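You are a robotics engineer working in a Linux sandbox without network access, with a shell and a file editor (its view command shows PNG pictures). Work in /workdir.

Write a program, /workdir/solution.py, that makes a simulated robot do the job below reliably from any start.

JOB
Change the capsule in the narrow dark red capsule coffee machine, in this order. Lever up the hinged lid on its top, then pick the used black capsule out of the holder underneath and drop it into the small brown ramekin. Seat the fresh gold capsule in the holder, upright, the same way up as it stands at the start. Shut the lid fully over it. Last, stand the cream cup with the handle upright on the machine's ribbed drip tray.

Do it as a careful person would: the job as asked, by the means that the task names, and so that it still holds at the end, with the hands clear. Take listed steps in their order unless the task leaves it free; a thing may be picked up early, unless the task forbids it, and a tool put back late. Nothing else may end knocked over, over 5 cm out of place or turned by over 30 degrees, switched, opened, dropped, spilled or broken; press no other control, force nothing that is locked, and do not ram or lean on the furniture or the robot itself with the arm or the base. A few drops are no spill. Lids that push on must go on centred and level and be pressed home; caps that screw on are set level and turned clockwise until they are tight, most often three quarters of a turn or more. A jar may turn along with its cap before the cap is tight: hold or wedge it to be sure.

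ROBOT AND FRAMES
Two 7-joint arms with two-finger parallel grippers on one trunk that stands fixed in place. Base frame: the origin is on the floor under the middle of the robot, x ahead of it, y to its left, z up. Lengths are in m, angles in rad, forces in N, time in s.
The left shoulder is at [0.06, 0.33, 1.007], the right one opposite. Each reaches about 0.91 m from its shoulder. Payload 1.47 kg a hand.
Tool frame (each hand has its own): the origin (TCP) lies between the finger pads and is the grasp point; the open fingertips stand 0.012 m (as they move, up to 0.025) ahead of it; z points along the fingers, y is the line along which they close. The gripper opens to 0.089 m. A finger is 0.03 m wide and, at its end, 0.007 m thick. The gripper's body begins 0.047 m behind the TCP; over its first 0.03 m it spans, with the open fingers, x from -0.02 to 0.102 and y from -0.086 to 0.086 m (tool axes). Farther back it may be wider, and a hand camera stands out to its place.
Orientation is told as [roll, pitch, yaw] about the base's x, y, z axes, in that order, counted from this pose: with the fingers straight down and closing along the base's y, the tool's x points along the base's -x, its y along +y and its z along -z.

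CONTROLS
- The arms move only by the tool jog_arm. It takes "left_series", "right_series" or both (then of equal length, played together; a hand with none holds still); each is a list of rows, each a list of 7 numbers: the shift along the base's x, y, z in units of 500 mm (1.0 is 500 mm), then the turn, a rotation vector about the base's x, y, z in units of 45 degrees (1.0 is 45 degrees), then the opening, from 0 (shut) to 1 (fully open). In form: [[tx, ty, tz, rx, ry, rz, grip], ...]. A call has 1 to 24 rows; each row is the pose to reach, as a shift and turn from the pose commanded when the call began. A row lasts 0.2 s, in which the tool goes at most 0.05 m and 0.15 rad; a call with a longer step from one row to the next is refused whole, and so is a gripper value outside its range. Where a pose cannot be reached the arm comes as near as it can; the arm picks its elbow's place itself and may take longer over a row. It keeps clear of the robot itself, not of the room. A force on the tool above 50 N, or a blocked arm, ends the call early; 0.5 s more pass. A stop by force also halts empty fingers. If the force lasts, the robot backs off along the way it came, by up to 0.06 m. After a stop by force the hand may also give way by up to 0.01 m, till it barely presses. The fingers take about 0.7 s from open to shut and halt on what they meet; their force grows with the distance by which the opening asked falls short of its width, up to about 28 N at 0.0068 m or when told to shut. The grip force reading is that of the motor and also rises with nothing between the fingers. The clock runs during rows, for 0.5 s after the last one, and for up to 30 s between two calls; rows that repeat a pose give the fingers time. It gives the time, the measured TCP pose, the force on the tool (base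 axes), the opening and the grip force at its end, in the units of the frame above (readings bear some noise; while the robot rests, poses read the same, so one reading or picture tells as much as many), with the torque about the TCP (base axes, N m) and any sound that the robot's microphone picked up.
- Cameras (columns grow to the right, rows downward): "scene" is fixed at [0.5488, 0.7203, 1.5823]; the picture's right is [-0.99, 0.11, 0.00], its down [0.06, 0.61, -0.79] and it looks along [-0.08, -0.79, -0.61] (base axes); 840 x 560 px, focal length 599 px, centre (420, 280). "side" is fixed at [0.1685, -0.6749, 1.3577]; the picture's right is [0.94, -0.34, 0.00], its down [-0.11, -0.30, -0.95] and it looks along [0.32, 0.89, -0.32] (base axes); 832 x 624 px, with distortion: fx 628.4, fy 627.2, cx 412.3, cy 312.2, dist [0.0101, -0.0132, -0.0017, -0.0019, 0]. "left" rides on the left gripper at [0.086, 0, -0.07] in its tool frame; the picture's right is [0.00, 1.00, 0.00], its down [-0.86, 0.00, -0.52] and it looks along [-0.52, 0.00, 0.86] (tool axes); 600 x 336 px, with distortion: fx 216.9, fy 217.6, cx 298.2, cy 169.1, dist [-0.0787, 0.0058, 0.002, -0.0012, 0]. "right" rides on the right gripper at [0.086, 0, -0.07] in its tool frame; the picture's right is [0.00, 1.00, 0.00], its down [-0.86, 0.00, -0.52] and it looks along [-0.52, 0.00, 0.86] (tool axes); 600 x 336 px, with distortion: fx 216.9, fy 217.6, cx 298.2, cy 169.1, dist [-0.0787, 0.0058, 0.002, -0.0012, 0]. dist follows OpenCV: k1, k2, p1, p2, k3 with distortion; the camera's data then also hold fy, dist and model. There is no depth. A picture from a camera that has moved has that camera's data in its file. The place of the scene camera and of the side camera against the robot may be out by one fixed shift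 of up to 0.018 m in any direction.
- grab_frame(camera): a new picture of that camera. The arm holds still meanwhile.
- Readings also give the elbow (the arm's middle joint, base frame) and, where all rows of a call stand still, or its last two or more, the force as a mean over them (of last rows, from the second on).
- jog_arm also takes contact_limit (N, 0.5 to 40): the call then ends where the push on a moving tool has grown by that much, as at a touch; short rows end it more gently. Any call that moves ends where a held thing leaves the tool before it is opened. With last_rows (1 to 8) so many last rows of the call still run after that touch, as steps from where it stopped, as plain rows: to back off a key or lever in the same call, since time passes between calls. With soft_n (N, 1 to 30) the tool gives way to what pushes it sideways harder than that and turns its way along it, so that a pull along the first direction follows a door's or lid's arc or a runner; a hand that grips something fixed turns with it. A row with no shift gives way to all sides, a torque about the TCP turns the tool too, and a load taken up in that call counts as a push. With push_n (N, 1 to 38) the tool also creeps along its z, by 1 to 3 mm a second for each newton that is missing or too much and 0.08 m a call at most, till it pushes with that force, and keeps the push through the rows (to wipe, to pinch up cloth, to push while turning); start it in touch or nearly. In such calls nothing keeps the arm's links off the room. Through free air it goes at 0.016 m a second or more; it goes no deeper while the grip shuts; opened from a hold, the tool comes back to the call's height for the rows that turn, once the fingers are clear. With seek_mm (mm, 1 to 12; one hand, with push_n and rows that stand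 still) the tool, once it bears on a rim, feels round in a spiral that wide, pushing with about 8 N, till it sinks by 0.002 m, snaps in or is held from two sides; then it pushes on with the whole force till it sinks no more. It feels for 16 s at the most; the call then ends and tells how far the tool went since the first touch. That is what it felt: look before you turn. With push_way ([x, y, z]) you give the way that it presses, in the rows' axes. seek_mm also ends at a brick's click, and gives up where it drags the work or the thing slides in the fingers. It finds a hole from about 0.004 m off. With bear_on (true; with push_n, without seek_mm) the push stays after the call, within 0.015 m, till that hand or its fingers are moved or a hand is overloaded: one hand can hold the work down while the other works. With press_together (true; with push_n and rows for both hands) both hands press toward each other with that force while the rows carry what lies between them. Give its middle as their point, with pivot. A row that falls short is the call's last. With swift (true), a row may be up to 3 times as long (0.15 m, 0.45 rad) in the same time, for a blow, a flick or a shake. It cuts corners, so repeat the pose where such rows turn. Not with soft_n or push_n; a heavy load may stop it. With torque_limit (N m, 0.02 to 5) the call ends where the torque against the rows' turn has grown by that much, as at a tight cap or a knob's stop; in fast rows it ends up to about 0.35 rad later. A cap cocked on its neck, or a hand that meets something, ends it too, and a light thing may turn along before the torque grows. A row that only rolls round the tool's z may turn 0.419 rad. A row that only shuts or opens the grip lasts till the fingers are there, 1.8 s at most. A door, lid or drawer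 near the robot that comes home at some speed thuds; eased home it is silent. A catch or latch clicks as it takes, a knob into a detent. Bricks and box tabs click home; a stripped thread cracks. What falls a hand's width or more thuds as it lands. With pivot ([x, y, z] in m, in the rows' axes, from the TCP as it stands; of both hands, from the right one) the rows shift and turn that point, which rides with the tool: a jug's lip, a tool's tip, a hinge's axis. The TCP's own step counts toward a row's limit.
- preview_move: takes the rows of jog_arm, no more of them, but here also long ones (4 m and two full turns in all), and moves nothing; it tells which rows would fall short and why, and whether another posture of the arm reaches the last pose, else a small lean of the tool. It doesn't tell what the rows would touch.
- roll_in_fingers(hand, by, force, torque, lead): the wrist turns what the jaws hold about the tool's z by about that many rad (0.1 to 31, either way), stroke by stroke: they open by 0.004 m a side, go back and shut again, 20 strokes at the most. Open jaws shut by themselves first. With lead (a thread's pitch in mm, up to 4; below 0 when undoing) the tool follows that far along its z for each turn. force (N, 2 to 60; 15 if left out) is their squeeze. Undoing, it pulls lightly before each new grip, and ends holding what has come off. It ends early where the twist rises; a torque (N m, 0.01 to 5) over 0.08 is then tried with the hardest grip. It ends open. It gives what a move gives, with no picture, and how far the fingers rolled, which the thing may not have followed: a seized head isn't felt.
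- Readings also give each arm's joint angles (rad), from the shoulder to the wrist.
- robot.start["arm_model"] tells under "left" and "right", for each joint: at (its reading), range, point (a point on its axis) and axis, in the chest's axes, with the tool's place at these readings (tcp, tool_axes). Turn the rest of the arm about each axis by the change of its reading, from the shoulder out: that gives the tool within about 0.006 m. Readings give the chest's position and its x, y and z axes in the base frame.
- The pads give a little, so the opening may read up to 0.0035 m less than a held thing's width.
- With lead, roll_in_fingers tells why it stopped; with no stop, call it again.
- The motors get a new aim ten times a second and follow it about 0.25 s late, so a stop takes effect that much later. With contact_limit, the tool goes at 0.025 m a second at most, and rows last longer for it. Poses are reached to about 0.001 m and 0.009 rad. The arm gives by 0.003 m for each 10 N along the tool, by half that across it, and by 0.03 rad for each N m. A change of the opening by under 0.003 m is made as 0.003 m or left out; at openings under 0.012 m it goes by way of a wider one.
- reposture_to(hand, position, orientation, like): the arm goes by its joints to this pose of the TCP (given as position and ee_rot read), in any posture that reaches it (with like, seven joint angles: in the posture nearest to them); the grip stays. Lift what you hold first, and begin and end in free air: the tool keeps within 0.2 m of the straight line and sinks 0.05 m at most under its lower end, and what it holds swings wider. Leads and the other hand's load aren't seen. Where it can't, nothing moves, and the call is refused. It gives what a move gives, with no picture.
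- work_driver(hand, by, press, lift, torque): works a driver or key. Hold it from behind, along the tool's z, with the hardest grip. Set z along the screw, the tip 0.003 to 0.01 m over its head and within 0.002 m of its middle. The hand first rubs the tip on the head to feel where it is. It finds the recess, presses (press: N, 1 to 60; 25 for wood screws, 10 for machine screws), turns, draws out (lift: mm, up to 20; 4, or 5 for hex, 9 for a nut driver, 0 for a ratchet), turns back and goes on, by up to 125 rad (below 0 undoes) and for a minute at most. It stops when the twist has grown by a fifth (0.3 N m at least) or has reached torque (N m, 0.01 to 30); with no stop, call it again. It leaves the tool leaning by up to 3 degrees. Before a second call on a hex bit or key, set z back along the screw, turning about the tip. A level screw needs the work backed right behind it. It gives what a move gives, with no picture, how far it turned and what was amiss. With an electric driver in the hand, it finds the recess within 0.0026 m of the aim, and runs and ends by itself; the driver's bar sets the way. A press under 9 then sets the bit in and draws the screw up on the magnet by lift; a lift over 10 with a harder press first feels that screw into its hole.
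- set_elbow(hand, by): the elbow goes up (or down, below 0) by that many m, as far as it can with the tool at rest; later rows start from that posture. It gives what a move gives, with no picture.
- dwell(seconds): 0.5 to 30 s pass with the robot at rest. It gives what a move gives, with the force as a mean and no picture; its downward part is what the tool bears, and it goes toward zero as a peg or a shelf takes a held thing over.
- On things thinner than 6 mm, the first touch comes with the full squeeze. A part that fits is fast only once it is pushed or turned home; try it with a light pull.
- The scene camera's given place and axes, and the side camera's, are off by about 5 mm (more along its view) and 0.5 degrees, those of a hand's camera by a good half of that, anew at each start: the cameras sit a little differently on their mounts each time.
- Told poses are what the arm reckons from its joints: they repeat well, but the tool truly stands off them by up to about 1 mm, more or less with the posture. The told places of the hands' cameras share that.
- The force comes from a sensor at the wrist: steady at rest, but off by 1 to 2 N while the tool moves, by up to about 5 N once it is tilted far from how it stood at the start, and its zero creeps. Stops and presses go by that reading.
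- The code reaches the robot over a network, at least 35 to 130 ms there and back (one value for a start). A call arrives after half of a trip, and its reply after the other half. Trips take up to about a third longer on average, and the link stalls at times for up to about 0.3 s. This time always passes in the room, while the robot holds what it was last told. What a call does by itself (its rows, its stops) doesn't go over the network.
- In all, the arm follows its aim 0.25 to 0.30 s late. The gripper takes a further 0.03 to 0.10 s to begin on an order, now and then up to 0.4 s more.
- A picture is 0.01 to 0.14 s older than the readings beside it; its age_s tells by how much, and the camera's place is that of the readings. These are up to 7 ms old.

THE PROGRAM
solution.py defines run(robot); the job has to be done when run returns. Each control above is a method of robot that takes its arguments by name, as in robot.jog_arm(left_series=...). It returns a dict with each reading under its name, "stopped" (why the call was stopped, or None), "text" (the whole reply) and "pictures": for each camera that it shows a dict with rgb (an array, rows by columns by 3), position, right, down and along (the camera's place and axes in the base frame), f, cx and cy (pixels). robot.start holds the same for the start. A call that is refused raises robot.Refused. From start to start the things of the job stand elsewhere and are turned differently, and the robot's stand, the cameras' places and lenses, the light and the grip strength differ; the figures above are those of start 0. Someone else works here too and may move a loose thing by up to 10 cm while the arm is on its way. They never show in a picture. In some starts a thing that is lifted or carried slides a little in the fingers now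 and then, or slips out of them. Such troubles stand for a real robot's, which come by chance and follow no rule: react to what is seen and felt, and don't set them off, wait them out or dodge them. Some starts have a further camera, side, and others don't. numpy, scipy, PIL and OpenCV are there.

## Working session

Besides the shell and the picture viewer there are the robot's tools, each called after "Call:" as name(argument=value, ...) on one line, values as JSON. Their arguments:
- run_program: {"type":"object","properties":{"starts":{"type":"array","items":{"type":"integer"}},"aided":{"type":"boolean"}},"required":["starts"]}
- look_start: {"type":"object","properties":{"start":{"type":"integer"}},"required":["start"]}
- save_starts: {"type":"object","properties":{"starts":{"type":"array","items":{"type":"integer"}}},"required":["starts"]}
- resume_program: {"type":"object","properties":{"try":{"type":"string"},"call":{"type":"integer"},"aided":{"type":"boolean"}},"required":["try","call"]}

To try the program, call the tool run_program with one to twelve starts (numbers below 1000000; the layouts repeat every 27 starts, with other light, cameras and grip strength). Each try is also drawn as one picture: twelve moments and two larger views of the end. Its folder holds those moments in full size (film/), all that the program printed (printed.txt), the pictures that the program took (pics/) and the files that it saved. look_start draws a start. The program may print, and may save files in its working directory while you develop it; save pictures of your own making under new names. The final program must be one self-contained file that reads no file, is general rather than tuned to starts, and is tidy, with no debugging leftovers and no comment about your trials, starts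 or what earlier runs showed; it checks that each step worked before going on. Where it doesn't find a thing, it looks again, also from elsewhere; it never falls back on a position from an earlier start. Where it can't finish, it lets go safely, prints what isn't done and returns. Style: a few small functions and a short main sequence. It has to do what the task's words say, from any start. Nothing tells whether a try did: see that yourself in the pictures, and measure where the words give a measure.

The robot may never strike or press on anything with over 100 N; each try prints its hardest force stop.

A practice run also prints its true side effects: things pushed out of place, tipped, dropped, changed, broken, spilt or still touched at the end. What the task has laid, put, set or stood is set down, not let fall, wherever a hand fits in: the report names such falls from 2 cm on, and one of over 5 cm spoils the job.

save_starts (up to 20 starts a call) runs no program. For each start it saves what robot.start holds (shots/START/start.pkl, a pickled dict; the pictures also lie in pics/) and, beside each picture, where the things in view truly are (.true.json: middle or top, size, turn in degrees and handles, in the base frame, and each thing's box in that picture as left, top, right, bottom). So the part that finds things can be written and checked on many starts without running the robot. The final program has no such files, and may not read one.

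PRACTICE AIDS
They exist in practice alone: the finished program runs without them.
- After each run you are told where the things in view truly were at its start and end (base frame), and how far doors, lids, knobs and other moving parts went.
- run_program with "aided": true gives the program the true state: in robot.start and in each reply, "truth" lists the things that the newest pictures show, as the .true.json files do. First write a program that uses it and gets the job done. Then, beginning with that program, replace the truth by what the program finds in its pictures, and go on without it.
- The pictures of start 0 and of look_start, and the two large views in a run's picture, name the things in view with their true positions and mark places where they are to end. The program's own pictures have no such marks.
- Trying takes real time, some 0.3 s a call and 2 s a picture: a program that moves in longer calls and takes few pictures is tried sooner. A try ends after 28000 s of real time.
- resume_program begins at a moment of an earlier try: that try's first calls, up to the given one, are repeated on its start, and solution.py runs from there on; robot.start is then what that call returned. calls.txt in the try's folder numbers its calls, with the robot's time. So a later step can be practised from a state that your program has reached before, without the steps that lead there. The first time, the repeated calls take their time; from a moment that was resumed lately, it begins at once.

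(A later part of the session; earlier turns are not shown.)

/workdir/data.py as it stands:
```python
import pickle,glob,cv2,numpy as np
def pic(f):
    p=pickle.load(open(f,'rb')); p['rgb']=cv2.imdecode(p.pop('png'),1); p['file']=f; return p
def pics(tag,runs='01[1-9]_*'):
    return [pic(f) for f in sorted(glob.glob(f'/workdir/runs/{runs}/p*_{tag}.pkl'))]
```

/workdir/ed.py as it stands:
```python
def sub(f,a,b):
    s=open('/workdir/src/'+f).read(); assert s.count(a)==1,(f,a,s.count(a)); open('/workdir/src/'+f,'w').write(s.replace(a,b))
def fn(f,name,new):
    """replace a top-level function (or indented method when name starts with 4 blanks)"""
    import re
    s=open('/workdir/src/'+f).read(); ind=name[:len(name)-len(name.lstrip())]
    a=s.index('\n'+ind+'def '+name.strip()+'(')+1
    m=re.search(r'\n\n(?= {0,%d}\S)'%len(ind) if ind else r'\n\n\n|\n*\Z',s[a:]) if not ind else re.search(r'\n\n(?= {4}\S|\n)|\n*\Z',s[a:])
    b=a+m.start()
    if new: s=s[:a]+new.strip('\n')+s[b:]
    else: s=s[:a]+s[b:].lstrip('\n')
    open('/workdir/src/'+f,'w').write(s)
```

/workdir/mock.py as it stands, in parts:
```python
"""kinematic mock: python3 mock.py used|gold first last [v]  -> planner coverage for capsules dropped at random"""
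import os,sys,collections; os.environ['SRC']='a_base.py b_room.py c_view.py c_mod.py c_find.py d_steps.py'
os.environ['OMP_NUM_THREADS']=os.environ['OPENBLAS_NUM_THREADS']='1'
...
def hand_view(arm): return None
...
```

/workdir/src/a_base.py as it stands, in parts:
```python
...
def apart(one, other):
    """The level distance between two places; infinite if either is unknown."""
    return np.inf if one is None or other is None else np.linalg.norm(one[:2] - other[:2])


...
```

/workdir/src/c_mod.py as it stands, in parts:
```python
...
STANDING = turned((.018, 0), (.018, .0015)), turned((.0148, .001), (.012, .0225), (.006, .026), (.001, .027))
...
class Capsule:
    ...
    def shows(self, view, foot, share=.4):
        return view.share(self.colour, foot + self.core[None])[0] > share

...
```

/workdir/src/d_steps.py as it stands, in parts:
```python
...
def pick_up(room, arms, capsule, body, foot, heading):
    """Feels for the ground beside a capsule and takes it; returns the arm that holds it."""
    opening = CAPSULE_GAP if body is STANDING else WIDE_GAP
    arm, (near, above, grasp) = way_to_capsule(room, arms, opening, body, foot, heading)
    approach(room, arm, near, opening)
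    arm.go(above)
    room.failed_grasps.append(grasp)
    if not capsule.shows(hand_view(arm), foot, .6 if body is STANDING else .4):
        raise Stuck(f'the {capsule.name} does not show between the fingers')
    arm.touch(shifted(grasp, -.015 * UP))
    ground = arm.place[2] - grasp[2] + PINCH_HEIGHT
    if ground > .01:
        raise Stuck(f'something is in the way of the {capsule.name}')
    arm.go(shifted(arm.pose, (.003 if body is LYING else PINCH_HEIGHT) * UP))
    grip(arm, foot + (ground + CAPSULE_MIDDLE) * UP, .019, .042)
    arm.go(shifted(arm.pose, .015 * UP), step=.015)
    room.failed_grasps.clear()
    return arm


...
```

```bash
cd /workdir && cat src/c_view.py src/c_mod.py src/c_find.py
```

```text
# ---------------------------------------------------------------- pictures

class View:
    """A picture, as colours (log red/green, log blue/green, log green) and edges, with its camera."""

    def __init__(self, picture, mount=(0, 0, 0)):
        self.axes = np.array([picture['right'], picture['down'], picture['along']])
        self.place = picture['position'] + mount @ self.axes
        self.focus = np.array([picture['f'], picture.get('fy', picture['f'])])
        self.centre = np.array([picture['cx'], picture['cy']])
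        self.lens = picture.get('dist', np.zeros(5))
        light = cv2.GaussianBlur(np.log(picture['rgb'].astype(np.float32) + 8), (0, 0), .8)
        red, green, blue = cv2.split(light)
        self.colours, self.paleness, self.masks = np.dstack([red - green, blue - green, green]), blue - red, {}
        dx, dy = (cv2.Sobel(light, -1, *order, scale=1 / 8) for order in ((1, 0), (0, 1)))
        self.edges = np.dstack([(dx * dx).sum(2), (dx * dy).sum(2), (dy * dy).sum(2)])

    def pixels(self, points):
        seen = (points - self.place) @ self.axes.T
        depth = np.maximum(seen[..., 2], .01)
        x, y = (np.clip(seen[..., k] / depth, -2, 2) for k in (0, 1))
        k1, k2, p1, p2, _ = self.lens
        square = x * x + y * y
        scale = 1 + square * (k1 + k2 * square) + 2 * (p1 * y + p2 * x)
        pixels = np.stack([x * scale + p2 * square, y * scale + p1 * square], -1) * self.focus + self.centre
        return pixels.astype(np.float32)

    def sample(self, layer, points):
        """A layer's values at rows of points; zero outside the picture."""
        return cv2.remap(layer, self.pixels(points), None, cv2.INTER_LINEAR)

    def share(self, colour, points):
        """For each row of points, the share of them that has the colour."""
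        if colour not in self.masks:
            depths = [np.minimum(self.colours - low, high - self.colours).min(2)
                      for low, high in np.float32(colour).reshape(-1, 3, 2).transpose(0, 2, 1)]
            self.masks[colour] = np.clip(np.max(depths, 0) / .1 + .5, 0, 1)
        return self.sample(self.masks[colour], points).mean(-1)

    def edge(self, lines):
        """For each row of strokes, how clearly edges run along them."""
        ends = self.pixels(lines)
        x, y = np.moveaxis(ends[..., 1, :] - ends[..., 0, :], -1, 0)
        xx, xy, yy = np.moveaxis(cv2.remap(self.edges, ends.mean(-2), None, cv2.INTER_LINEAR), -1, 0)
        along = np.clip((xx * x * x + 2 * xy * x * y + yy * y * y) / (x * x + y * y + 1e-9), 0, xx + yy)
        return ((xx + yy - along) ** .25 - along ** .25).mean(-1)

    def outline(self, body, place):
        """The strokes round a convex body as it shows at a place, and points just within and beyond them."""
        points = placed(body, place)[0]
        hull = cv2.convexHull(self.pixels(points), returnPoints=False).ravel()
        lines = strokes(points[np.r_[hull, hull[0]]], length=.002)
        middles = lines.mean(1)
        outward = np.cross(lines[:, 1] - lines[:, 0], middles - self.place)
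        outward *= .0025 / np.linalg.norm(outward, axis=1, keepdims=True)
        return lines, middles - outward, middles + outward

    def facing(self, points, middles):
        """Level points, laid round each of the middles square to the line of sight."""
        right = np.cross(self.axes[1], middles - self.place)
        plane = np.stack([right, np.cross(middles - self.place, right)], 1)
        return middles[:, None] + points[:, :2] @ (plane / np.linalg.norm(plane, axis=2, keepdims=True))

    def beside(self, points, body, margin=0):
        """Which of the points show beside a convex body, by a margin in pixels."""
        hull = cv2.convexHull(self.pixels(body))
        return np.array([cv2.pointPolygonTest(hull, pixel, True) < -margin for pixel in self.pixels(points).tolist()])


def strokes(*lines, length=.005):
    """Cuts lines, each given by its corners, into short strokes of two points."""
    pieces = []
    for line in lines:
        for a, b in zip(line, line[1:]):
            cuts = np.linspace(a, b, int(np.linalg.norm(np.subtract(b, a)) / length) + 2)
            pieces += zip(cuts, cuts[1:])
    return np.array(pieces)


def mirrored(*lines):
    return [np.multiply(line, [1, side, 1]) for line in lines for side in (1, -1)]


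def ring(radius, height, count=24):
    return np.array([radius * toward(angle) + height * UP for angle in np.linspace(0, 360, count + 1)])


def turned(*profile):
    return np.concatenate([ring(radius, height)[1:] for radius, height in profile])


def placed(points, places):
    """A model's points for each of one or more places (x, y, z, yaw)."""
    places = np.atleast_2d(places)
    turns = Rotation.from_euler('z', places[:, 3:], degrees=True).as_matrix()
    moved = points.reshape(-1, 3) @ turns.transpose(0, 2, 1) + places[:, None, :3]
    return moved.reshape(len(places), *points.shape)


def best(score, guess, spans, steps, rounds=3):
    """Searches ever finer grids round a guess; returns the numbers with the highest score, and that score."""
    for _ in range(rounds):
        counts = np.round(np.divide(spans, steps))
        grid = guess + np.array(list(product(*(np.arange(-n, n + 1) for n in counts)))) * steps
        scores = np.concatenate([score(part) for part in np.array_split(grid, len(grid) // 500 + 1)])
        guess, spans, steps = grid[scores.argmax()], np.minimum(spans, steps), np.divide(steps, 2)
    return guess, scores.max()


# The camera's place and the outline of the open fingers, in tool axes.
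CAMERA = np.array([.086, 0, -.07])
FINGERS = strokes(*mirrored(
    [(-.0158, .0444, -.018), (-.0148, .0444, .008)], [(-.011, .0444, .0112), (.011, .0444, .0112)],
    [(.015, .0455, .0088), (.015, .0495, .0095)], [(.015, .051, .005), (.015, .054, -.018)]), length=.002)


def hand_view(arm):
    """A picture from a hand's camera; where the open fingers appear in it tells how it sits on its mount."""
    picture = arm.robot.grab_frame(camera=arm.side)['pictures'][arm.side]
    if arm.gap > FULL_GAP - .001:
        arm.open_pictures.append(picture['rgb'])
        view = View({**picture, 'rgb': np.mean(arm.open_pictures, 0)})
        fingers = arm.place + FINGERS @ arm.axes.T
        arm.mount, _ = best(lambda mounts: view.edge(fingers - (mounts @ view.axes)[:, None, None]),
                            0, (.007, .007, .01), (.001, .001, .001))
    return View(picture, arm.mount)


# ---------------------------------------------------------------- what the things look like

# Bounds of colours, as a View has them; a sum of colours means either.
CRIMSON = (.45, 2), (.03, 1), (2, 5)
BROWN = (.4, .85), (-1.1, -.4), (2.8, 4.75)
CREAM = (-.14, .1), (-.2, .08), (4.2, 6)
GOLD = (.12, .55), (-1.6, -.52), (2.5, 6)
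BLACK = (-.25, .25), (-.3, .3), (0, 3.6)
SLATE = (-.3, 0), (.06, .35), (0, 4.3)

# In the machine's frame: points within its red parts, and its edges.
RED_PARTS = np.array([*product((.06, .11, .16), (-.045, .045), (.9, .96, 1.02, 1.07)),
                      *product((-.035, 0, .03), (-.04, 0, .04), (1.035, 1.055))])
FRONT_EDGES = mirrored([(-.034, 0, 1.08), (-.034, .036, 1.08)], [(-.034, 0, 1.066), (-.034, .036, 1.066)],
                       [(-.039, .0475, 1.034), (-.039, .0475, 1.058)], [(-.042, 0, 1.0275), (-.042, .04, 1.0275)])
MACHINE_EDGES = strokes(*FRONT_EDGES, *mirrored(
    [(-.076, 0, .86), (-.076, .06, .86)], [(-.07, .063, .868), (.045, .063, .868)],
    [(-.071, 0, .88), (-.071, .055, .88)], [(.05, 0, .88), (.05, .055, .88)],
    [(.052, .06, .9), (.052, .06, 1.)]), length=.01)
HOLDER_EDGES = strokes(*FRONT_EDGES, *mirrored(
    [(-.022, 0, 1.08), (-.022, .022, 1.08), (.022, .022, 1.08)],
    [(-.034, .0392, 1.08), (.034, .0392, 1.08), (.034, .015, 1.08)]))

# From the hinge of the shut lid: the middle line of its bar, its other edges, and points within it.
BAR_LINE = strokes([BAR - (0, .02, 0), BAR + (0, .02, 0)], length=.003)
LID_EDGES = strokes(*mirrored(*([(-.087, v, .006), (-.103, v, .006)] for v in (.0248, .0338)),
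                              [(-.04, .041, -.011), (-.075, .041, -.011)], [(-.08, 0, .012), (-.08, .03, .012)]))
LID_BODY = np.array(list(product((-.045, -.06, -.075), (-.035, .035), (0,))))

# From their feet: the cup, its handle, and a capsule's flange and cone; a lying one has its flange toward x.
CUP_BODY = turned((.022, 0), (.036, .018), (.0445, .04), (.049, .076))
CUP_HANDLE = np.concatenate([turned((.0024, -.0038), (.0045, 0), (.0024, .0038))[::2] + (reach, 0, z) for reach, z in (
    (.045, .057), (.062, .06), (.074, .052), (.076, .043), (.065, .031), (.04, .024))])
STANDING = turned((.018, 0), (.018, .0015)), turned((.0148, .001), (.012, .0225), (.006, .026), (.001, .027))
INVERTED = [.027 * UP - part for part in STANDING]
LYING = [Rotation.from_euler('y', -107.6, degrees=True).apply(part) + (.01, 0, .018) for part in STANDING]


# A thing is looked at from its distance. Its score has to reach its level in a search, and its trace at a known place.
class Vessel:
    """Shows as an edge along its rim, with none just beyond, and as its colour within."""
    distance = .22

    def __init__(self, name, radius, height, colour, level=.24, trace=.21):
        self.name, self.height, self.colour, self.level, self.trace = name, height, colour, level, trace
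        self.rim, self.beyond = (strokes(ring(r, height, 32), length=.02) for r in (radius, radius + .01))
        self.within = np.r_[ring(.8 * radius, height, 10), ring(.45 * radius, .6 * height, 5)]

    def score(self, view, places):
        edges = view.edge(placed(self.rim, places)) - .5 * view.edge(placed(self.beyond, places))
        return edges + .2 * view.share(self.colour, placed(self.within, places)) - .1


class Capsule:
    """Shows as a spot of its colour that runs on in no direction."""
    distance, level, trace, height = .18, .4, .28, .014
    within, around = turned((.004, 0), (.009, 0), (.013, 0))[::3], ring(.033, 0)[1:]
    core = turned((.006, height), (.006, .02))

    def __init__(self, name, colour):
        self.name, self.colour = name, colour

    def score(self, view, places):
        middles = places[:, :3] + self.height * UP
        within, around = view.facing(self.within, middles), view.facing(self.around, middles)
        around = view.share(self.colour, around.reshape(-1, 2, 3)).reshape(len(places), -1)
        return view.share(self.colour, within) - .7 * around.max(1) - .5 * around.mean(1)

    def shows(self, view, foot, share=.4):
        return view.share(self.colour, foot + self.core[None])[0] > share

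    def fit(self, views, body, place):
        """Shifts the body from a place till its outline fits; returns the place and how well it fits."""
        outlines = [capsule_outline(view, body, place) for view in views]

        def score(shifts):
            return sum(2 * view.edge(placed(lines, shifts)) + view.share(self.colour, placed(within, shifts))
                       - view.share(self.colour, placed(beyond, shifts))
                       for view, (lines, within, beyond) in zip(views, outlines))

        shift, fit = best(score, 0, (.012, .012, 0, 0), (.002, .002, 1, 1))
        return place + shift, fit

    def attitude(self, views, near):
        """How the capsule rests: the body that fits best, its foot, and the direction of its flange."""
        guesses = [(STANDING, 0), (INVERTED, 0), *product([LYING], range(0, 360, 10))]
        body, place, _ = max(((body, *self.fit(views, body, np.r_[near, yaw])) for body, yaw in guesses),
                             key=lambda result: result[2])
        return body, place[:3], place[3]


RAMEKIN = Vessel('ramekin', .039, .043, BROWN, level=.19, trace=.13)
DISH = Vessel('dish', .069, .021, CREAM)
CUP = Vessel('cup', .048, .078, CREAM)
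USED, FRESH = Capsule('used capsule', BLACK + SLATE), Capsule('fresh capsule', GOLD)


def capsule_outline(view, body, place):
    """The outlines of the flange and the cone, each where it shows beside the other."""
    outlines = []
    for part, other in (body, body[::-1]):
        lines, within, beyond = view.outline(part, place)
        seen = view.beside(lines.mean(1), placed(other, place)[0])
        outlines.append((lines[seen], within[seen], beyond[seen]))
    return [np.concatenate(pair) for pair in zip(*outlines)]


def handle_direction(view, foot):
    """The direction in which a pale stub stands out from the cup."""
    def score(yaw):
        lines, within, beyond = view.outline(CUP_HANDLE, np.r_[foot, yaw])
        seen = view.beside(within, foot + CUP_BODY, 3)
        paler = np.subtract(*view.sample(view.paleness, np.array([within, beyond])))
        signs = np.minimum(view.edge(lines[:, None]), .2) + 2 * paler.clip(-.08, .08) - .06
        return signs[seen].sum() / np.sqrt(seen.sum() + 5)

    return max(range(0, 360, 3), key=score)


def lid_angle(room, view):
    def score(angle):
        turn = Rotation.from_euler('y', angle, degrees=True).as_matrix()
        bar = BAR_LINE @ turn.T
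        lines = HINGE + np.r_[LID_EDGES @ turn.T, bar + .0047 * UP, bar - .0047 * UP]
        place = np.r_[room.origin, room.yaw]
        return view.edge(placed(lines, place))[0] + .1 * view.share(BLACK, placed(HINGE + LID_BODY @ turn.T, place))[0]

    return max(range(LID_OPEN + 1), key=score)


def machine_from_afar(views):
    """The machine's place (x, y, 0, yaw), by its colour and then by its edges, and how well it fits."""
    def redness(places):
        return np.mean([view.share(CRIMSON, placed(RED_PARTS, places)) for view in views], 0)

    def score(places):
        return np.mean([view.edge(placed(MACHINE_EDGES, places)) for view in views[:2]], 0) + .3 * redness(places)

    guesses = [best(redness, (.6, 0, 0, yaw), (.3, .7, 0, 0), (.02, .02, 1, 1), 1)[0] for yaw in range(-72, 73, 24)]
    return max((best(score, guess, (.06, .06, 0, 12), (.005, .005, 1, 4), 2) for guess in guesses),
               key=lambda result: result[1])


def fit_machine(room, view, edges):
    """Corrects the machine's place by these of its edges."""
    place, fit = best(lambda places: view.edge(placed(edges, places)), np.r_[room.origin, room.yaw],
                      (.02, .02, 0, 6), (.002, .002, 1, 1.5))
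    if fit < .25:
        raise Stuck('the machine does not show where it was')
    room.origin, room.yaw = place[:3], place[3]


def shows_at(thing, view, foot, span=.004):
    """Whether a thing shows within this span of the place where it should be."""
    _, score = best(lambda places: thing.score(view, places), np.r_[foot, 0], (span, span, 0, 0), (.002, .002, 1, 1), 1)
    return score > thing.trace


def locate(room, thing, views, near=None, misses=()):
    """The foot of a thing on the counter or the tray, near a place if one is given; None if it does not show."""
    def places(grid):
        u, v = grid.T[..., None]
        return np.c_[room.at(u, v, np.where((abs(u + .01) < .06) & (abs(v) < .06), TRAY, COUNTER)), 0 * u]

    def scores(grid):
        feet = places(grid)
        untried = np.all([np.linalg.norm(feet[:, :3] - miss, axis=1) > .04 for miss in misses], 0)
        allowed = untried & (abs(grid[:, 0] + .12) < .19)
        return np.linalg.norm([thing.score(view, feet).clip(0) for view in views], 3, axis=0) * allowed

    middle, spans = ((-.12, -.1), (.19, .58)) if near is None else (room.local(near)[:2], (.13, .13))
    spot, score = best(scores, middle, spans, (.004, .004))
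    return places(spot[None])[0, :3] if score > thing.level else None


# ---------------------------------------------------------------- looking for things

def survey(room, aside=0):
    """Views the counter from both hands and the scene camera; empty hands are held high for it."""
    for arm in room.arms:
        if arm.load is None:
            withdraw(room, arm)
    for arm in room.arms:
        if arm.load is None and (aside or arm.opening < FULL_GAP):
            arm.opening = FULL_GAP
            arm.go(shifted(arm.rest, (0, aside, 0)))
    room.views = [*map(hand_view, room.arms), View(room.robot.grab_frame(camera='scene')['pictures']['scene'])]
    return room.views


def look_pose(point, yaw, slant, distance):
    """The pose in which a hand's camera sees a point, clear of the fingers, at a slant from straight above."""
    p = pose(point, yaw, slant - 19)
    slant = np.radians(slant)
    return shifted(p, distance * (np.cos(slant) * UP - np.sin(slant) * toward(yaw)) - axes(p) @ CAMERA)


def close_views(room, thing, foot, slants=(5, 20, -12, 35, 50, 65)):
    """Views of a thing from close by. At a slant below zero the hand is turned round, and so reaches farther."""
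    point = foot + .75 * thing.height * UP
    for arm in room.arms_by_distance(foot):
        make_room(room, arm)
        for slant, yaw in product(slants, [*arm.bearing(foot) + arm.sign * np.array([15, 45, 75, 105]), room.yaw]):
            p = look_pose(point, arm.wound(yaw + 180 * (slant < 0), foot), slant, thing.distance)
            opening = FULL_GAP if room.hand_clear(p, margin=.015, opening=FULL_GAP) else SNUG_GAP
            if room.hand_clear(p, margin=.012, opening=opening) and way_out(room, arm, p, opening) and arm.reaches([p]):
                approach(room, arm, p, opening)
                yield hand_view(arm)


def find(room, thing, guess=None):
    """Makes sure of a thing from close by, trying the likeliest places in turn; returns that view and its foot."""
    misses = [room.ramekin] if isinstance(thing, Capsule) else []
    for _ in range(5):
        guess = locate(room, thing, room.views, misses=misses) if guess is None else guess
        if guess is None:
            break
        foot = None
        for view in islice(close_views(room, thing, guess), 2):
            foot = locate(room, thing, [view], guess, misses)
            if foot is not None:
                break
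        if apart(foot, guess) < .04:
            return view, foot
        misses.append(guess)
        guess = foot
    raise Stuck(f'the {thing.name} is not to be seen')


def examine(room, capsule):
    """How a capsule rests on the counter, as seen from above and at a slant."""
    view, foot = find(room, capsule)
    if apart(foot, room.dish) < 2 * DISH_RADIUS:
        dish = locate(room, DISH, [view], room.dish)
        room.dish = room.dish if dish is None else dish
        foot[2] += DISH_FLOOR * (apart(foot, room.dish) < DISH_RADIUS)
    return capsule.attitude([view, *islice(close_views(room, capsule, foot, (30, 42, 55, 68)), 1)], foot)


def find_cup(room, guess):
    view, foot = find(room, CUP, guess)
    room.cup, room.handle = foot, handle_direction(view, foot)


def look_round(room, aside):
    """Surveys the counter and takes a closer look at what is not where it was."""
    views = survey(room, aside)
    place, fit = machine_from_afar(views)
    if room.origin is None and fit < .25:
        raise Stuck('the machine is not to be seen')
    if room.origin is None or fit > .3 and (apart(place, room.origin) > .015 or abs(place[3] - room.yaw) > 5):
        room.origin, room.yaw = place[:3], place[3]
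    room.dish, cup, ramekin = (locate(room, thing, views) for thing in (DISH, CUP, RAMEKIN))
    if apart(cup, room.cup) > .03:
        find_cup(room, room.cup if cup is None else cup)
    if apart(ramekin, room.ramekin) > .03:
        _, room.ramekin = find(room, RAMEKIN, room.ramekin if ramekin is None else ramekin)


def look_at_front(room):
    """Measures the machine's place and the lid's angle from straight in front; returns that view."""
    arm = room.arms_by_distance(room.origin)[0]
    approach(room, arm, pose(room.at(-.15, 0, 1.17), room.yaw, 35))
    view = hand_view(arm)
    fit_machine(room, view, MACHINE_EDGES)
    angle = lid_angle(room, view)
    room.lid = 0 if angle < 8 else LID_OPEN if angle > 62 else angle
    return view
```

```bash
cd /workdir && cat show.py; python3 show.py v/a.png 2 025_start25:38,39,47,55; cat runs/025_start25/printed.txt | tail -30
```

```text
import sys,glob,cv2,numpy as np
from data import pic; from mont import mont
ims=[]
for a in sys.argv[3:]:
    r,ks=a.split(':')
    for k in ks.split(','):
        p=pic(glob.glob(f'runs/{r}/p{int(k):02d}_*.pkl')[0]); im=(255*(p['rgb']/255)**.8).astype(np.uint8)
        im=im[::-1,::-1].copy() if p['cam']!='scene' else cv2.resize(im,(600,336)); cv2.putText(im,f'{r}:{k}',(5,15),0,.5,(0,255,0)); ims.append(im)
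mont(ims,int(sys.argv[2]),sys.argv[1])
open_lid: the left arm was stopped on its way (fell short)
seat_fresh_capsule: the left arm was stopped on its way (injected slip)
seat_fresh_capsule: the capsule is out of reach
seat_fresh_capsule: the fresh capsule does not show between the fingers
seat_fresh_capsule: the fresh capsule does not show between the fingers
seat_fresh_capsule: the fresh capsule does not show between the fingers
seat_fresh_capsule: the fresh capsule does not show between the fingers
seat_fresh_capsule: the fresh capsule does not show between the fingers
seat_fresh_capsule: the fresh capsule does not show between the fingers
seat_fresh_capsule: the capsule is out of reach
seat_fresh_capsule: the fresh capsule does not show between the fingers
Not done: seat fresh capsule, shut lid, serve cup
calls 534 previews 140 real 1667
```

View /workdir/v/a.png

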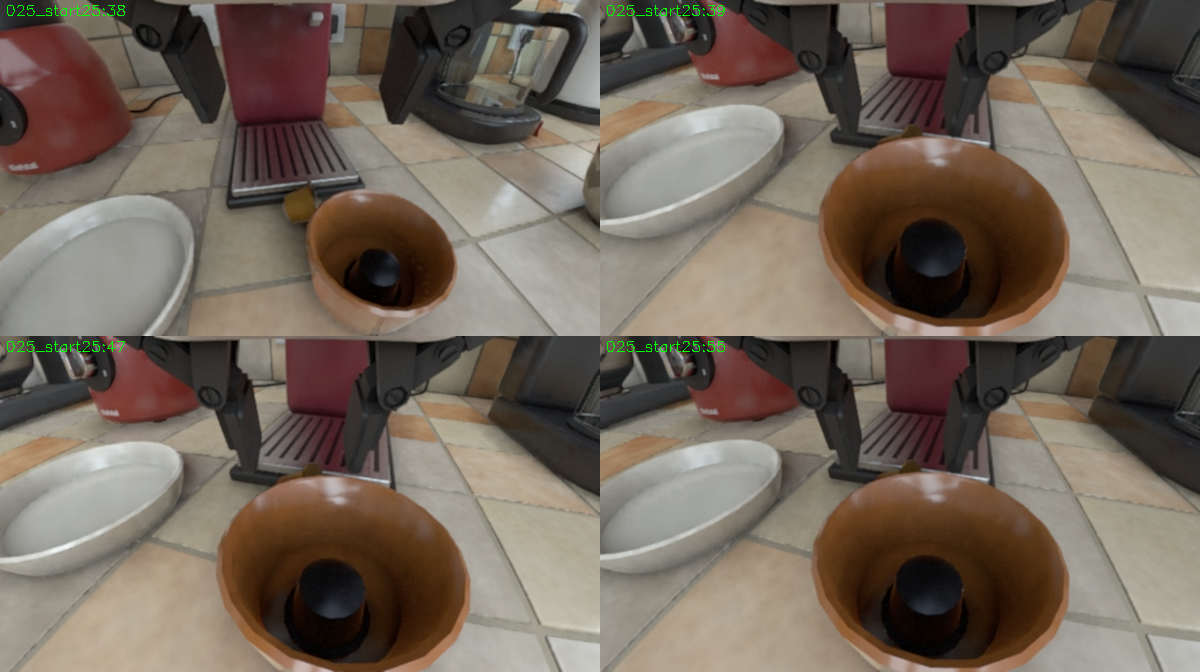

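```bash
cd /workdir && cat > /tmp/e1.py <<'EOF'
from ed import *
sub('d_steps.py', '''    room.failed_grasps.append(grasp)
    if not capsule.shows(hand_view(arm), foot, .6 if body is STANDING else .4):
''', '''    found_again = any(apart(grasp, other) < .02 for other in room.failed_grasps)
    room.failed_grasps.append(grasp)
    if not (found_again or capsule.shows(hand_view(arm), foot, .6 if body is STANDING else .4)):
''')
EOF
PYTHONPATH=. python3 /tmp/e1.py; cat src/x_resume.py; cat src/x_fault.py; grep -n "does not show\|out of reach\|injected" runs/025_start25/log.txt | head; sed -n 1,79p src/z_dev.py
```

```text
FIRST=2
def _run(robot):
    if not robot.start.get('pictures'): robot.start=dict(robot.start,pictures={c:robot.grab_frame(camera=c)['pictures'][c] for c in('left','right')})
    room = Room(robot)
    for arm in room.arms: arm.opening=FULL_GAP if arm.gap>.085 else arm.gap
    steps = [open_lid, remove_used_capsule, seat_fresh_capsule, shut_lid, serve_cup][FIRST:FIRST+1]
    while steps and persevere(room, steps[0]):
        steps.pop(0)
    print('left:',steps)
ROOM=[]; spied('__init__',lambda r,room,robot:ROOM.append(room),Room)
RNG=[]; LEFT={'remove_used_capsule':1,'seat_fresh_capsule':1,'serve_cup':1}
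def FAULT(s,name,kw,who):
    if name!='jog_arm' or not ROOM: return None
    if not RNG: RNG.append(np.random.default_rng(int(abs(s.start['left_position'][0]*7+s.start['right_position'][1])*1e5)))
    rng=RNG[0]; h='left' if 'left_series' in kw else 'right'; arm=ROOM[0].arms[h=='right']; rows=kw[h+'_series']; step=who[-1] if who else ''
    if arm.load is None or arm.opening or len(rows)<4 or 'contact_limit' in kw or not LEFT.get(step) or rng.random()>len(rows)/(28 if step!='serve_cup' else 60): return None
    LEFT[step]-=1; k=int(rng.integers(1,len(rows)-1)); s.say('FAULT row',k,'of',len(rows))
    s.r.jog_arm(**{h+'_series':rows[:k]+[r[:6]+[.5] for r in rows[k:k+2]]})
    r=dict(s.r.jog_arm(**{h+'_series':[[0]*7]})); r['stopped']='injected slip'; return r
129:114 177.3 jog l lower_into_holder<seat_fresh_capsule [0.6573 0.0426 1.1331] F [ 0.2  0.1 -0.2] o 1 g 0.0 q [ 0.6  0.3 -0.1  1.4 -0.3  1.  -2.5] injected slip  gold[0.64,0.043,0.873]/109/-16.0
130:    STUCK the left arm was stopped on its way (injected slip)
166:    STUCK the capsule is out of reach
210:    STUCK the fresh capsule does not show between the fingers
257:    STUCK the fresh capsule does not show between the fingers
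300:    STUCK the fresh capsule does not show between the fingers
347:    STUCK the fresh capsule does not show between the fingers
394:    STUCK the fresh capsule does not show between the fingers
437:    STUCK the fresh capsule does not show between the fingers
482:    STUCK the capsule is out of reach


# ---- dev
import pickle,sys,time
np.set_printoptions(precision=4,suppress=True,linewidth=200)
FAULT=None
class Spy:
    def __init__(s,robot):
        s.r=robot; s.start=robot.start; s.Refused=robot.Refused; s.n=0; s.T={}; s.log=open('log.txt','w'); s.k=0; s.prev=0; s.last={}; s.pic=None; s.see(robot.start,'start')
    def see(s,r,name):
        if r.get('truth'):
            names=[t['name'] for t in r['truth']]
            for i,t in enumerate(r['truth']):
                n=t['name']
                if n=='coffee capsule':
                    old={k:np.array(s.T[k]['centre']) for k in('used','gold') if k in s.T}
                    if 'gold' not in old: n='gold'
                    elif names.count(n)==2:
                        o=[u for u in r['truth'] if u['name']==n and u is not t][0]; d=lambda x,k:np.linalg.norm(old[k]-x['centre']) if k in old else 0
                        n='gold' if min(d(t,'gold'),d(o,'used') if 'used' in old else 9)<=min(d(o,'gold'),d(t,'used') if 'used' in old else 9) else 'used'
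                    else: n='used' if 'used' not in old and np.linalg.norm(old['gold']-t['centre'])>.15 else min(old,key=lambda k:np.linalg.norm(old[k]-t['centre']))
                s.T[n]=t
    def say(s,*a): print('   ',*a,file=s.log,flush=True)
    def __getattr__(s,name):
        def call(**kw):
            f=sys._getframe(1); who=[]
            while f and f.f_code.co_name!='persevere': who.append(f.f_code.co_name); f=f.f_back
            who=[w for w in who if w not in('move','<genexpr>','<listcomp>','reaches','go','first_reached','hand_view','w','close_views','approach','make_room')]
            r=FAULT(s,name,kw,who) if FAULT else None
            if r is None: r=getattr(s.r,name)(**kw)
            s.n+=1; s.see(r,name); tag=who[0] if who else ''; who='<'.join(who[:2])
            if name=='preview_move':
                s.prev+=1; sh=[str(v)[:90] for k,v in r.items() if 'short' in k]
                if sh: print(s.n,'preview',who,sh,file=s.log,flush=True)
                return r
            h='left' if 'left_series' in kw or kw.get('camera',kw.get('hand'))=='left' else 'right'
            now={k[-6:]:(f"{np.round(t.get('centre',t.get('top')),3).tolist()}/{t.get('tilt','')}/{t.get('yaw','')}" if 'now' not in t else f"{t['now']}") for k,t in s.T.items() if k in('used','gold','ramekin','breakfast cup','capsule holder','capsule machine lid','capsule dish')}
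            tr=' '.join(k+v for k,v in now.items() if s.last.get(k)!=v).replace(', ',','); s.last=now
            if name=='grab_frame':
                cam=kw['camera']; s.k+=1; p=dict(r['pictures'][cam]); p['png']=cv2.imencode('.png',p.pop('rgb'))[1]; p['T']=dict(s.T); p['cam']=cam
                s.pic=p,f'p{s.k:02d}_{tag}_{cam}.pkl'; pickle.dump(p,open(s.pic[1],'wb'))
                print(s.n,'pic',s.k,cam,who,tr,file=s.log,flush=True); return r
            print(s.n,f"{r['t']:.1f}",name[:3],h[0],who,np.array(r[h+'_position']),'F',np.round(r[h+'_ft_force'],1),'o',round(np.linalg.norm(r[('left' if h=='right' else 'right')+'_ft_force'])),'g',r[h+'_finger_gap'],'q',np.round(r[h+'_joint angles'],1),str(r['stopped'] or '').replace('stopped in row','STOP').replace('the force on the tool changed by as much as was asked','touch').split('; the comm')[0][:150],[l[:80] for l in r['text'].split('\n') if l.startswith('heard')] or '',tr,file=s.log,flush=True)
            return r
        return call
SPY=[]; LAST=[0]
def true(name):
    T=SPY[0].T; k={'cup':'breakfast cup','dish':'capsule dish','used capsule':'used','fresh capsule':'gold','machine':'capsule holder'}.get(name,name)
    if k not in T: return None,None
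    t=T[k]
    if name=='machine': return np.array(t['top']),t['yaw']+90
    return np.r_[t['centre'][:2],t['foot_top_z'][0]]-(.0165*toward(t['yaw']) if name=='cup' else 0),t['yaw']
def err(name,p):
    t=true(name)[0]
    return None if p is None else np.round(p[:3],3) if t is None else 'err '+str(np.round((p[:2]-t[:2])*1000,1))
def spied(name,after,owner=None):
    f=getattr(owner,name) if owner else globals()[name]
    def w(*a,**k):
        r=f(*a,**k); after(r,*a,**k); return r
    w.__name__=name
    setattr(owner,name,w) if owner else globals().__setitem__(name,w)
def _hv(r,arm):
    p,f=SPY[0].pic; p['mount']=arm.mount; p['tcp']=arm.pose; p['gap']=arm.gap; pickle.dump(p,open(f,'wb'))
spied('hand_view',_hv)
spied('best',lambda r,*a,**k:LAST.__setitem__(0,round(float(r[1]),2)))
spied('locate',lambda r,room,thing,views,*a,**k:SPY[0].say('LOC',thing.name,len(views),err(thing.name,r),LAST[0]))
spied('machine_from_afar',lambda r,v:SPY[0].say('AFAR',err('machine',r[0]),round(r[0][3]-(true('machine')[1] or 0),1),round(float(r[1]),2)))
spied('fit_machine',lambda r,room,v,e:SPY[0].say('FIT','front' if e is MACHINE_EDGES else 'holder',err('machine',room.origin),round(room.yaw-(true('machine')[1] or 0),1),LAST[0]))
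spied('lid_angle',lambda r,*a:SPY[0].say('LID',r,SPY[0].T.get('capsule machine lid',{}).get('now')))
spied('handle_direction',lambda r,*a:SPY[0].say('HANDLE',r,true('cup')[1]))
spied('attitude',lambda r,c,*a:SPY[0].say('ATT',c.name,'S' if r[0] is STANDING else 'L' if r[0] is LYING else 'I',err(c.name,r[1]),r[2],{k:v for k,v in SPY[0].T.get('gold' if c is FRESH else 'used',{}).items() if k not in('name','box','size')}),Capsule)
spied('look_into_holder',lambda r,*a:SPY[0].say('HOLDER',r[1] and r[1].name))
spied('shows_at',lambda r,t,*a:SPY[0].say('SHOWS',t.name,r,LAST[0]))
spied('stands_in_holder',lambda r,*a:SPY[0].say('UPRIGHT',r,LAST[0]))
_init=Stuck.__init__
Stuck.__init__=lambda s,m:(_init(s,m),SPY[0].say('STUCK',m))[0]
_run=run
def run(robot):
    s=Spy(robot); SPY[:]=[s]; t=time.time(); _run(s); print('calls',s.n,'previews',s.prev,'real',round(time.time()-t))
```

```bash
cd /workdir && sed -n 1,66p runs/025_start25/log.txt | cut -c1-230; sed -n 130,170p runs/025_start25/log.txt | cut -c1-230
```

```text
2 1.7 jog l withdraw<survey [0.3303 0.28   1.2501] F [-0.1 -0.3 -0.1] o 1 g 0.0889 q [ 0.6 -0.5 -0.3  1.6 -0.1  2.  -2.5]   ne lid-0.0 amekin[0.58,0.01,0.881]/0/-38.0 gold[0.56,0.185,0.877]/0/180.0 holder[0.735,0.04,1.065]//-90.0 
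4 3.3 jog r withdraw<survey [ 0.3295 -0.28    1.25  ] F [-0.2  0.1  0.8] o 0 g 0.0889 q [ 0.5 -0.5 -0.2  1.6 -0.1  2.  -2.6]   
5 pic 1 left survey<look_round 
6 pic 2 right survey<look_round 
7 pic 3 scene survey<look_round 
    AFAR err [0. 0.] 0.0 0.39
    LOC dish 3 [0.606 0.184 0.86 ] 0.47
    LOC cup 3 err [-2.3  1.7] 0.5
    LOC ramekin 3 err [0. 0.] 0.55
9 13.5 jog r find<find_cup [ 0.5805 -0.2884  1.0502] F [ 0.3 -0.5  0.1] o 0 g 0.0281 q [ 0.3  0.3 -0.4  1.5  0.3  1.5 -2.1]   
10 pic 4 right find<find_cup 
    LOC cup 1 err [-0.3  1.7] 0.4
    HANDLE 264 -98.0
11 15.3 jog r withdraw<find [ 0.5802 -0.2891  1.0602] F [ 0.6 -0.5  0.1] o 1 g 0.0281 q [ 0.3  0.3 -0.4  1.5  0.3  1.6 -2.1]   
13 18.5 jog r withdraw<find [ 0.3312 -0.2798  1.2492] F [ 0.2 -0.1  0.8] o 0 g 0.0281 q [ 0.5 -0.5 -0.2  1.6 -0.1  2.  -2.6]   
16 22.2 jog l find<look_round [0.592  0.0077 1.0328] F [0.2 0.1 0.1] o 0 g 0.0889 q [ 0.7  0.5 -0.2  1.1  0.1  1.5 -2.9]   e dish[0.6,0.19,0.871]/0/180.0
17 pic 5 left find<look_round 
    LOC ramekin 1 err [ 2. -0.] 0.43
19 25.3 jog l look_at_front<open_lid [0.5852 0.0399 1.17  ] F [0.  0.3 0.1] o 0 g 0.0889 q [ 0.8  0.  -0.2  1.6 -0.4  1.  -2.4]   
20 pic 6 left look_at_front<open_lid 
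    FIT front err [-1.  1.] -0.4 0.4
    LID 1 -0.0
21 26.4 jog l withdraw<open_lid [0.5843 0.04   1.1702] F [ 0.1 -0.1 -0.2] o 0 g 0.0889 q [ 0.9  0.  -0.2  1.6 -0.4  1.  -2.4]   
23 28.8 jog l withdraw<open_lid [0.3297 0.2799 1.2497] F [-0.1 -0.2 -0.5] o 1 g 0.0889 q [ 0.8 -0.5 -0.3  1.6 -0.2  2.  -2.4]   
25 34.1 jog r touch_tray<open_lid [ 0.6679 -0.0061  0.929 ] F [-0.2 -0.1  0.7] o 0 g 0.0 q [ 2.7 -1.1 -1.7  1.6 -1.3  1.  -2.4]   
26 36.6 jog r touch<touch_tray [ 0.6693 -0.0067  0.9088] F [-0.1 -0.4  1.5] o 0 g 0.0 q [ 2.7 -1.2 -1.7  1.6 -1.4  1.  -2.4] STOP 10 (right hand): touch  
27 37.8 jog r touch<touch_tray [ 0.6692 -0.0068  0.9088] F [0.2 0.1 1.1] o 0 g 0.0 q [ 2.7 -1.2 -1.7  1.6 -1.4  1.  -2.4] STOP 3 (right hand): touch  
28 42.4 jog l pinch_bar<open_lid [0.4919 0.1496 1.1448] F [-0.4 -0.6  0.3] o 1 g 0.032 q [ 0.5 -0.6 -0.1  2.5 -0.6  0.3 -1.3]   
29 46.1 jog l pinch_bar<open_lid [0.6213 0.0621 1.0959] F [0.  0.1 0. ] o 0 g 0.032 q [-1.8 -0.6  2.   2.3 -0.1 -1.1 -1. ]   
30 48.2 jog l pinch_bar<open_lid [0.6535 0.0473 1.0972] F [ 0.   0.  -0.2] o 0 g 0.032 q [-1.9 -0.7  2.1  2.2 -0.1 -1.1 -1. ]   
31 49.2 jog l fingers<pinch_bar [0.6535 0.0473 1.0972] F [ 0.   0.  -0.1] o 1 g 0.0161 q [-1.9 -0.7  2.1  2.2 -0.1 -1.1 -1. ]   
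32 51.0 jog l fingers<pinch_bar [0.6535 0.0471 1.0964] F [ 0.4  2.1 -2.1] o 1 g 0.0099 q [-1.9 -0.7  2.1  2.2 -0.1 -1.1 -1. ]   ne lid0.0
33 53.5 jog r release_catch<open_lid [ 0.6693 -0.0066  0.9088] F [-7.8 -8.7 28.9] o 5 g 0.0 q [ 2.7 -1.2 -1.7  1.6 -1.4  0.9 -2.4]   
34 54.3 jog l pull_bar<release_catch [0.6535 0.0471 1.0967] F [  3.1   1.8 -10.3] o 32 g 0.0099 q [-1.9 -0.7  2.1  2.2 -0.1 -1.1 -1. ]   ne lid0.1
35 55.1 jog l pull_bar<release_catch [0.6538 0.0474 1.097 ] F [  1.3   1.1 -20.1] o 31 g 0.0099 q [-1.9 -0.7  2.1  2.2 -0.1 -1.  -1. ]   
36 55.9 jog l pull_bar<release_catch [0.6568 0.0484 1.1222] F [ 4.1 -1.6  0.4] o 30 g 0.0099 q [-1.9 -0.6  2.   2.1 -0.1 -1.  -1. ]   ne lid13.6 holder[0.735,0.041,1.065]//-90.0
37 60.2 jog l swing_lid<open_lid [0.7198 0.0488 1.202 ] F [ 1.5  3.5 -6.1] o 30 g 0.0099 q [-2.5 -0.9  1.7  0.6 -1.6 -1.   1.2]   ne lid63.4
38 62.4 jog l fingers<release_bar [0.7195 0.0488 1.2024] F [-0.1  0.1  0. ] o 29 g 0.0325 q [-2.5 -0.9  1.8  0.6 -1.6 -1.1  1.2]   ne lid63.6
39 63.9 jog l release_bar<open_lid [0.6711 0.0757 1.2408] F [0.  0.3 0. ] o 29 g 0.0325 q [-2.2 -0.7  1.6  1.  -1.6 -1.1  1. ]   
40 65.5 jog l release_bar<open_lid [0.6839 0.0763 1.2429] F [0.1 0.2 0. ] o 29 g 0.0325 q [-2.6 -0.8  1.7  0.5 -1.6 -1.2  1.4]   ne lid63.5
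    STUCK the left arm was stopped on its way (fell short)
41 66.9 jog l let_go [0.6375 0.1017 1.2711] F [-0.1 -0.1  0. ] o 29 g 0.0325 q [-2.2 -0.6  1.6  1.  -1.7 -1.2  1.1]   
42 67.8 jog l withdraw<let_go [0.5843 0.1025 1.271 ] F [ 0.1 -0.1  0. ] o 29 g 0.0325 q [-1.8 -0.5  1.4  1.3 -1.8 -1.1  1. ]   
43 preview withdraw<let_go ['row 2, 3, 4, 5 (row 2: joint 6 at its end (1 is at the shoulder); short by 0.008 m and 0.0']
44 69.7 jog l withdraw<let_go [0.4054 0.2268 1.2711] F [0.1 0.  0.1] o 28 g 0.0325 q [-1.1 -0.7  0.4  2.  -1.9 -1.4  0.6]   holder[0.736,0.041,1.065]//-90.0
45 75.0 rep l unwind<withdraw [0.3293 0.2791 1.25  ] F [0.  0.2 0.3] o 29 g 0.0325 q [ 0.7 -0.5 -0.3  1.6 -0.1  2.  -2.5]   ne lid63.4
46 77.3 jog r let_go [ 0.6461 -0.0254  0.9403] F [ 0.2 -0.2  0.4] o 0 g 0.0 q [ 2.6 -1.1 -1.6  1.7 -1.3  1.  -2.4]   
47 78.8 jog r withdraw<let_go [ 0.5836 -0.0251  1.0603] F [0.  0.3 0.6] o 0 g 0.0 q [ 2.4 -0.9 -1.4  1.8 -1.1  1.1 -2.4]   
49 82.3 jog r withdraw<let_go [ 0.3299 -0.2803  1.25  ] F [-0.1 -0.1  0.8] o 0 g 0.0 q [ 1.7 -0.8 -0.6  1.6 -0.5  2.2 -2. ]   
50 84.5 rep r unwind<withdraw [ 0.3296 -0.28    1.2501] F [ 0.2 -0.6  0.4] o 0 g 0.0 q [ 0.4 -0.5 -0.1  1.6 -0.1  2.  -2.6]   
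51 85.9 jog l survey<look_round [0.3305 0.2797 1.2499] F [ 0.1 -0.1 -0.1] o 0 g 0.0889 q [ 0.7 -0.5 -0.3  1.6 -0.1  2.  -2.5]   
52 87.3 jog r survey<look_round [ 0.3305 -0.2798  1.2501] F [ 0.1 -0.3  0.4] o 0 g 0.0889 q [ 0.4 -0.5 -0.1  1.6 -0.1  2.  -2.6]   
53 pic 7 left survey<look_round used[0.736,0.041,1.078]/0/180.0
54 pic 8 right survey<look_round 
55 pic 9 scene survey<look_round 
    AFAR err [-1. -1.] 0.0 0.41
    LOC dish 3 err [-0.  -0.1] 0.44
    LOC cup 3 err [-3.2  1.8] 0.51
    LOC ramekin 3 err [-0.2  0. ] 0.58
57 97.3 jog l look_at_front<open_lid [0.5845 0.0422 1.1703] F [0.4 0.  0.3] o 1 g 0.0889 q [ 0.8  0.  -0.2  1.6 -0.4  1.  -2.4]   
58 pic 10 left look_at_front<open_lid 
    FIT front err [-1.   0.5] -0.4 0.39
    LID 63 63.4
59 98.5 jog l withdraw<survey [0.5848 0.0422 1.1698] F [0.1 0.1 0. ] o 1 g 0.0889 q [ 0.8  0.  -0.2  1.6 -0.4  1.  -2.4]   
61 100.9 jog l withdraw<survey [0.3304 0.2792 1.2497] F [-0.3 -0.5 -0.2] o 0 g 0.0889 q [ 0.7 -0.5 -0.3  1.6 -0.1  2.  -2.5]   
62 pic 11 left survey<look_round 
    STUCK the left arm was stopped on its way (injected slip)
115 178.9 jog l let_go [0.627  0.0416 1.1855] F [ 0.2  0.4 -0.4] o 1 g 0.0 q [ 0.6  0.2 -0.1  1.3 -0.3  1.2 -2.5]   
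116 180.0 jog l withdraw<let_go [0.5869 0.0415 1.1856] F [0.2 0.2 0. ] o 0 g 0.0 q [ 0.7  0.1 -0.1  1.5 -0.3  1.1 -2.5]   
118 182.4 jog l withdraw<let_go [0.3302 0.2795 1.2493] F [ 0.3  0.  -0.1] o 0 g 0.0 q [ 0.6 -0.5 -0.3  1.6 -0.1  2.  -2.5]   
119 183.8 jog l survey<look_round [0.3305 0.28   1.2502] F [ 0.1  0.1 -0.1] o 0 g 0.0889 q [ 0.6 -0.5 -0.3  1.6 -0.1  2.  -2.5]   
120 pic 25 left survey<look_round 
121 pic 26 right survey<look_round 
122 pic 27 scene survey<look_round 
    AFAR err [-1.  -3.5] -2.0 0.39
    LOC dish 3 err [-1.5  0. ] 0.45
    LOC cup 3 err [-1.8  1.7] 0.51
    LOC ramekin 3 err [-0.5  0. ] 0.59
123 194.0 jog l look_into_holder<seat_fresh_capsule [0.7048 0.0423 1.1781] F [0.4 0.7 1. ] o 0 g 0.0889 q [ 0.6  0.6 -0.2  0.8 -0.1  1.3 -2.7]   
124 pic 28 left look_into_holder<seat_fresh_capsule 
    FIT holder err [0.5 1.5] -1.1 0.36
    HOLDER None
    LOC fresh capsule 3 err [-38.9 -68.9] 0.92
125 196.7 jog l withdraw<find [0.5877 0.0434 1.1748] F [ 0.   0.1 -0.2] o 1 g 0.0889 q [ 0.8  0.1 -0.2  1.5 -0.3  1.1 -2.5]   
127 199.1 jog l withdraw<find [0.3301 0.2791 1.2489] F [-0.3 -0.6 -0.4] o 1 g 0.0889 q [ 0.7 -0.5 -0.3  1.6 -0.2  2.  -2.5]   
129 202.9 jog r find<examine [ 0.6194 -0.0454  0.9726] F [ 0.4 -0.3  0.4] o 0 g 0.0276 q [ 0.5  0.6  0.   1.3 -0.   1.3 -1.9]   
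130 pic 29 right find<examine 
    LOC fresh capsule 1 err [17.5 -0.9] 0.45
131 205.0 jog r withdraw<find [ 0.5857 -0.0435  1.0592] F [ 0.6 -0.1  0.4] o 0 g 0.0276 q [ 0.5  0.5  0.   1.2 -0.   1.5 -1.8]   
133 208.4 jog r withdraw<find [ 0.3302 -0.2787  1.2498] F [ 0.5 -0.4  0.7] o 0 g 0.0276 q [ 0.4 -0.5 -0.1  1.6 -0.1  2.  -2.6]   
136 213.9 jog l find<examine [0.5331 0.1012 1.0046] F [ 0.2  0.3 -0.5] o 1 g 0.0889 q [ 0.5 -0.1 -0.1  2.2  0.2  0.6 -0.5]   
137 215.7 jog l find<examine [0.5834 0.055  0.9421] F [ 0.   0.3 -0.4] o 1 g 0.0889 q [ 0.6  0.2 -0.1  2.1 -0.4  0.4  0.7]   
138 pic 30 left find<examine 
    LOC fresh capsule 1 err [-0.5  0.4] 0.83
140 217.9 jog l withdraw<examine [0.5836 0.055  1.0599] F [ 0.3  0.3 -0.4] o 1 g 0.0889 q [ 0.5  0.  -0.   1.9 -0.3  0.7  0.5]   
142 222.5 jog l withdraw<examine [0.3814 0.2341 1.2112] F [ 0.3  0.1 -0.6] o 1 g 0.0889 q [ 0.7 -0.3 -0.3  1.6 -0.   1.9 -2. ]   
143 224.1 jog l withdraw<examine [0.3301 0.2798 1.2497] F [ 0.5  0.2 -0.1] o 0 g 0.0889 q [ 0.8 -0.5 -0.3  1.6 -0.2  2.  -2.4]   
144 227.8 jog l examine<fetch_fresh_capsule [0.6261 0.0451 0.974 ] F [ 0.2  0.3 -0.2] o 1 g 0.0889 q [ 0.9  0.3 -0.4  1.8  0.   0.7 -2.8]   
145 pic 31 left examine<fetch_fresh_capsule 
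    ATT fresh capsule L err [ 0.5 -3.1] 260.0 {'centre': [0.64, 0.043, 0.873], 'yaw': -16.0, 'tilt': 109, 'foot_top_z': [0.845, 0.9]}
146 230.0 jog l withdraw<way_to_capsule [0.586  0.0454 1.06  ] F [-0.1  0.3 -0.7] o 1 g 0.0889 q [ 0.9  0.1 -0.4  1.8 -0.1  0.9 -2.8]   
148 232.6 jog l withdraw<way_to_capsule [0.3296 0.2795 1.2508] F [-0.5 -0.2 -0.2] o 0 g 0.0889 q [ 0.8 -0.5 -0.3  1.6 -0.2  2.  -2.4]   
    STUCK the capsule is out of reach
149 235.1 jog r let_go [ 0.3303 -0.2799  1.3098] F [ 0.6 -0.5  0.2] o 0 g 0.0276 q [ 0.4 -0.3 -0.2  1.3 -0.1  2.2 -2.6]   
150 235.9 jog r withdraw<let_go [ 0.3304 -0.2799  1.3097] F [ 0.7 -0.4  0. ] o 1 g 0.0276 q [ 0.4 -0.3 -0.2  1.3 -0.1  2.2 -2.6]   
152 237.1 jog r withdraw<let_go [ 0.3297 -0.2802  1.2499] F [-0.1 -0.5  0.5] o 0 g 0.0276 q [ 0.4 -0.5 -0.1  1.6 -0.1  2.  -2.6]   
153 239.0 jog l survey<look_round [0.3306 0.3791 1.2507] F [ 0.2  0.3 -0.1] o 0 g 0.0889 q [ 0.8 -0.6 -0.5  1.6 -0.3  2.  -2.6]   
```

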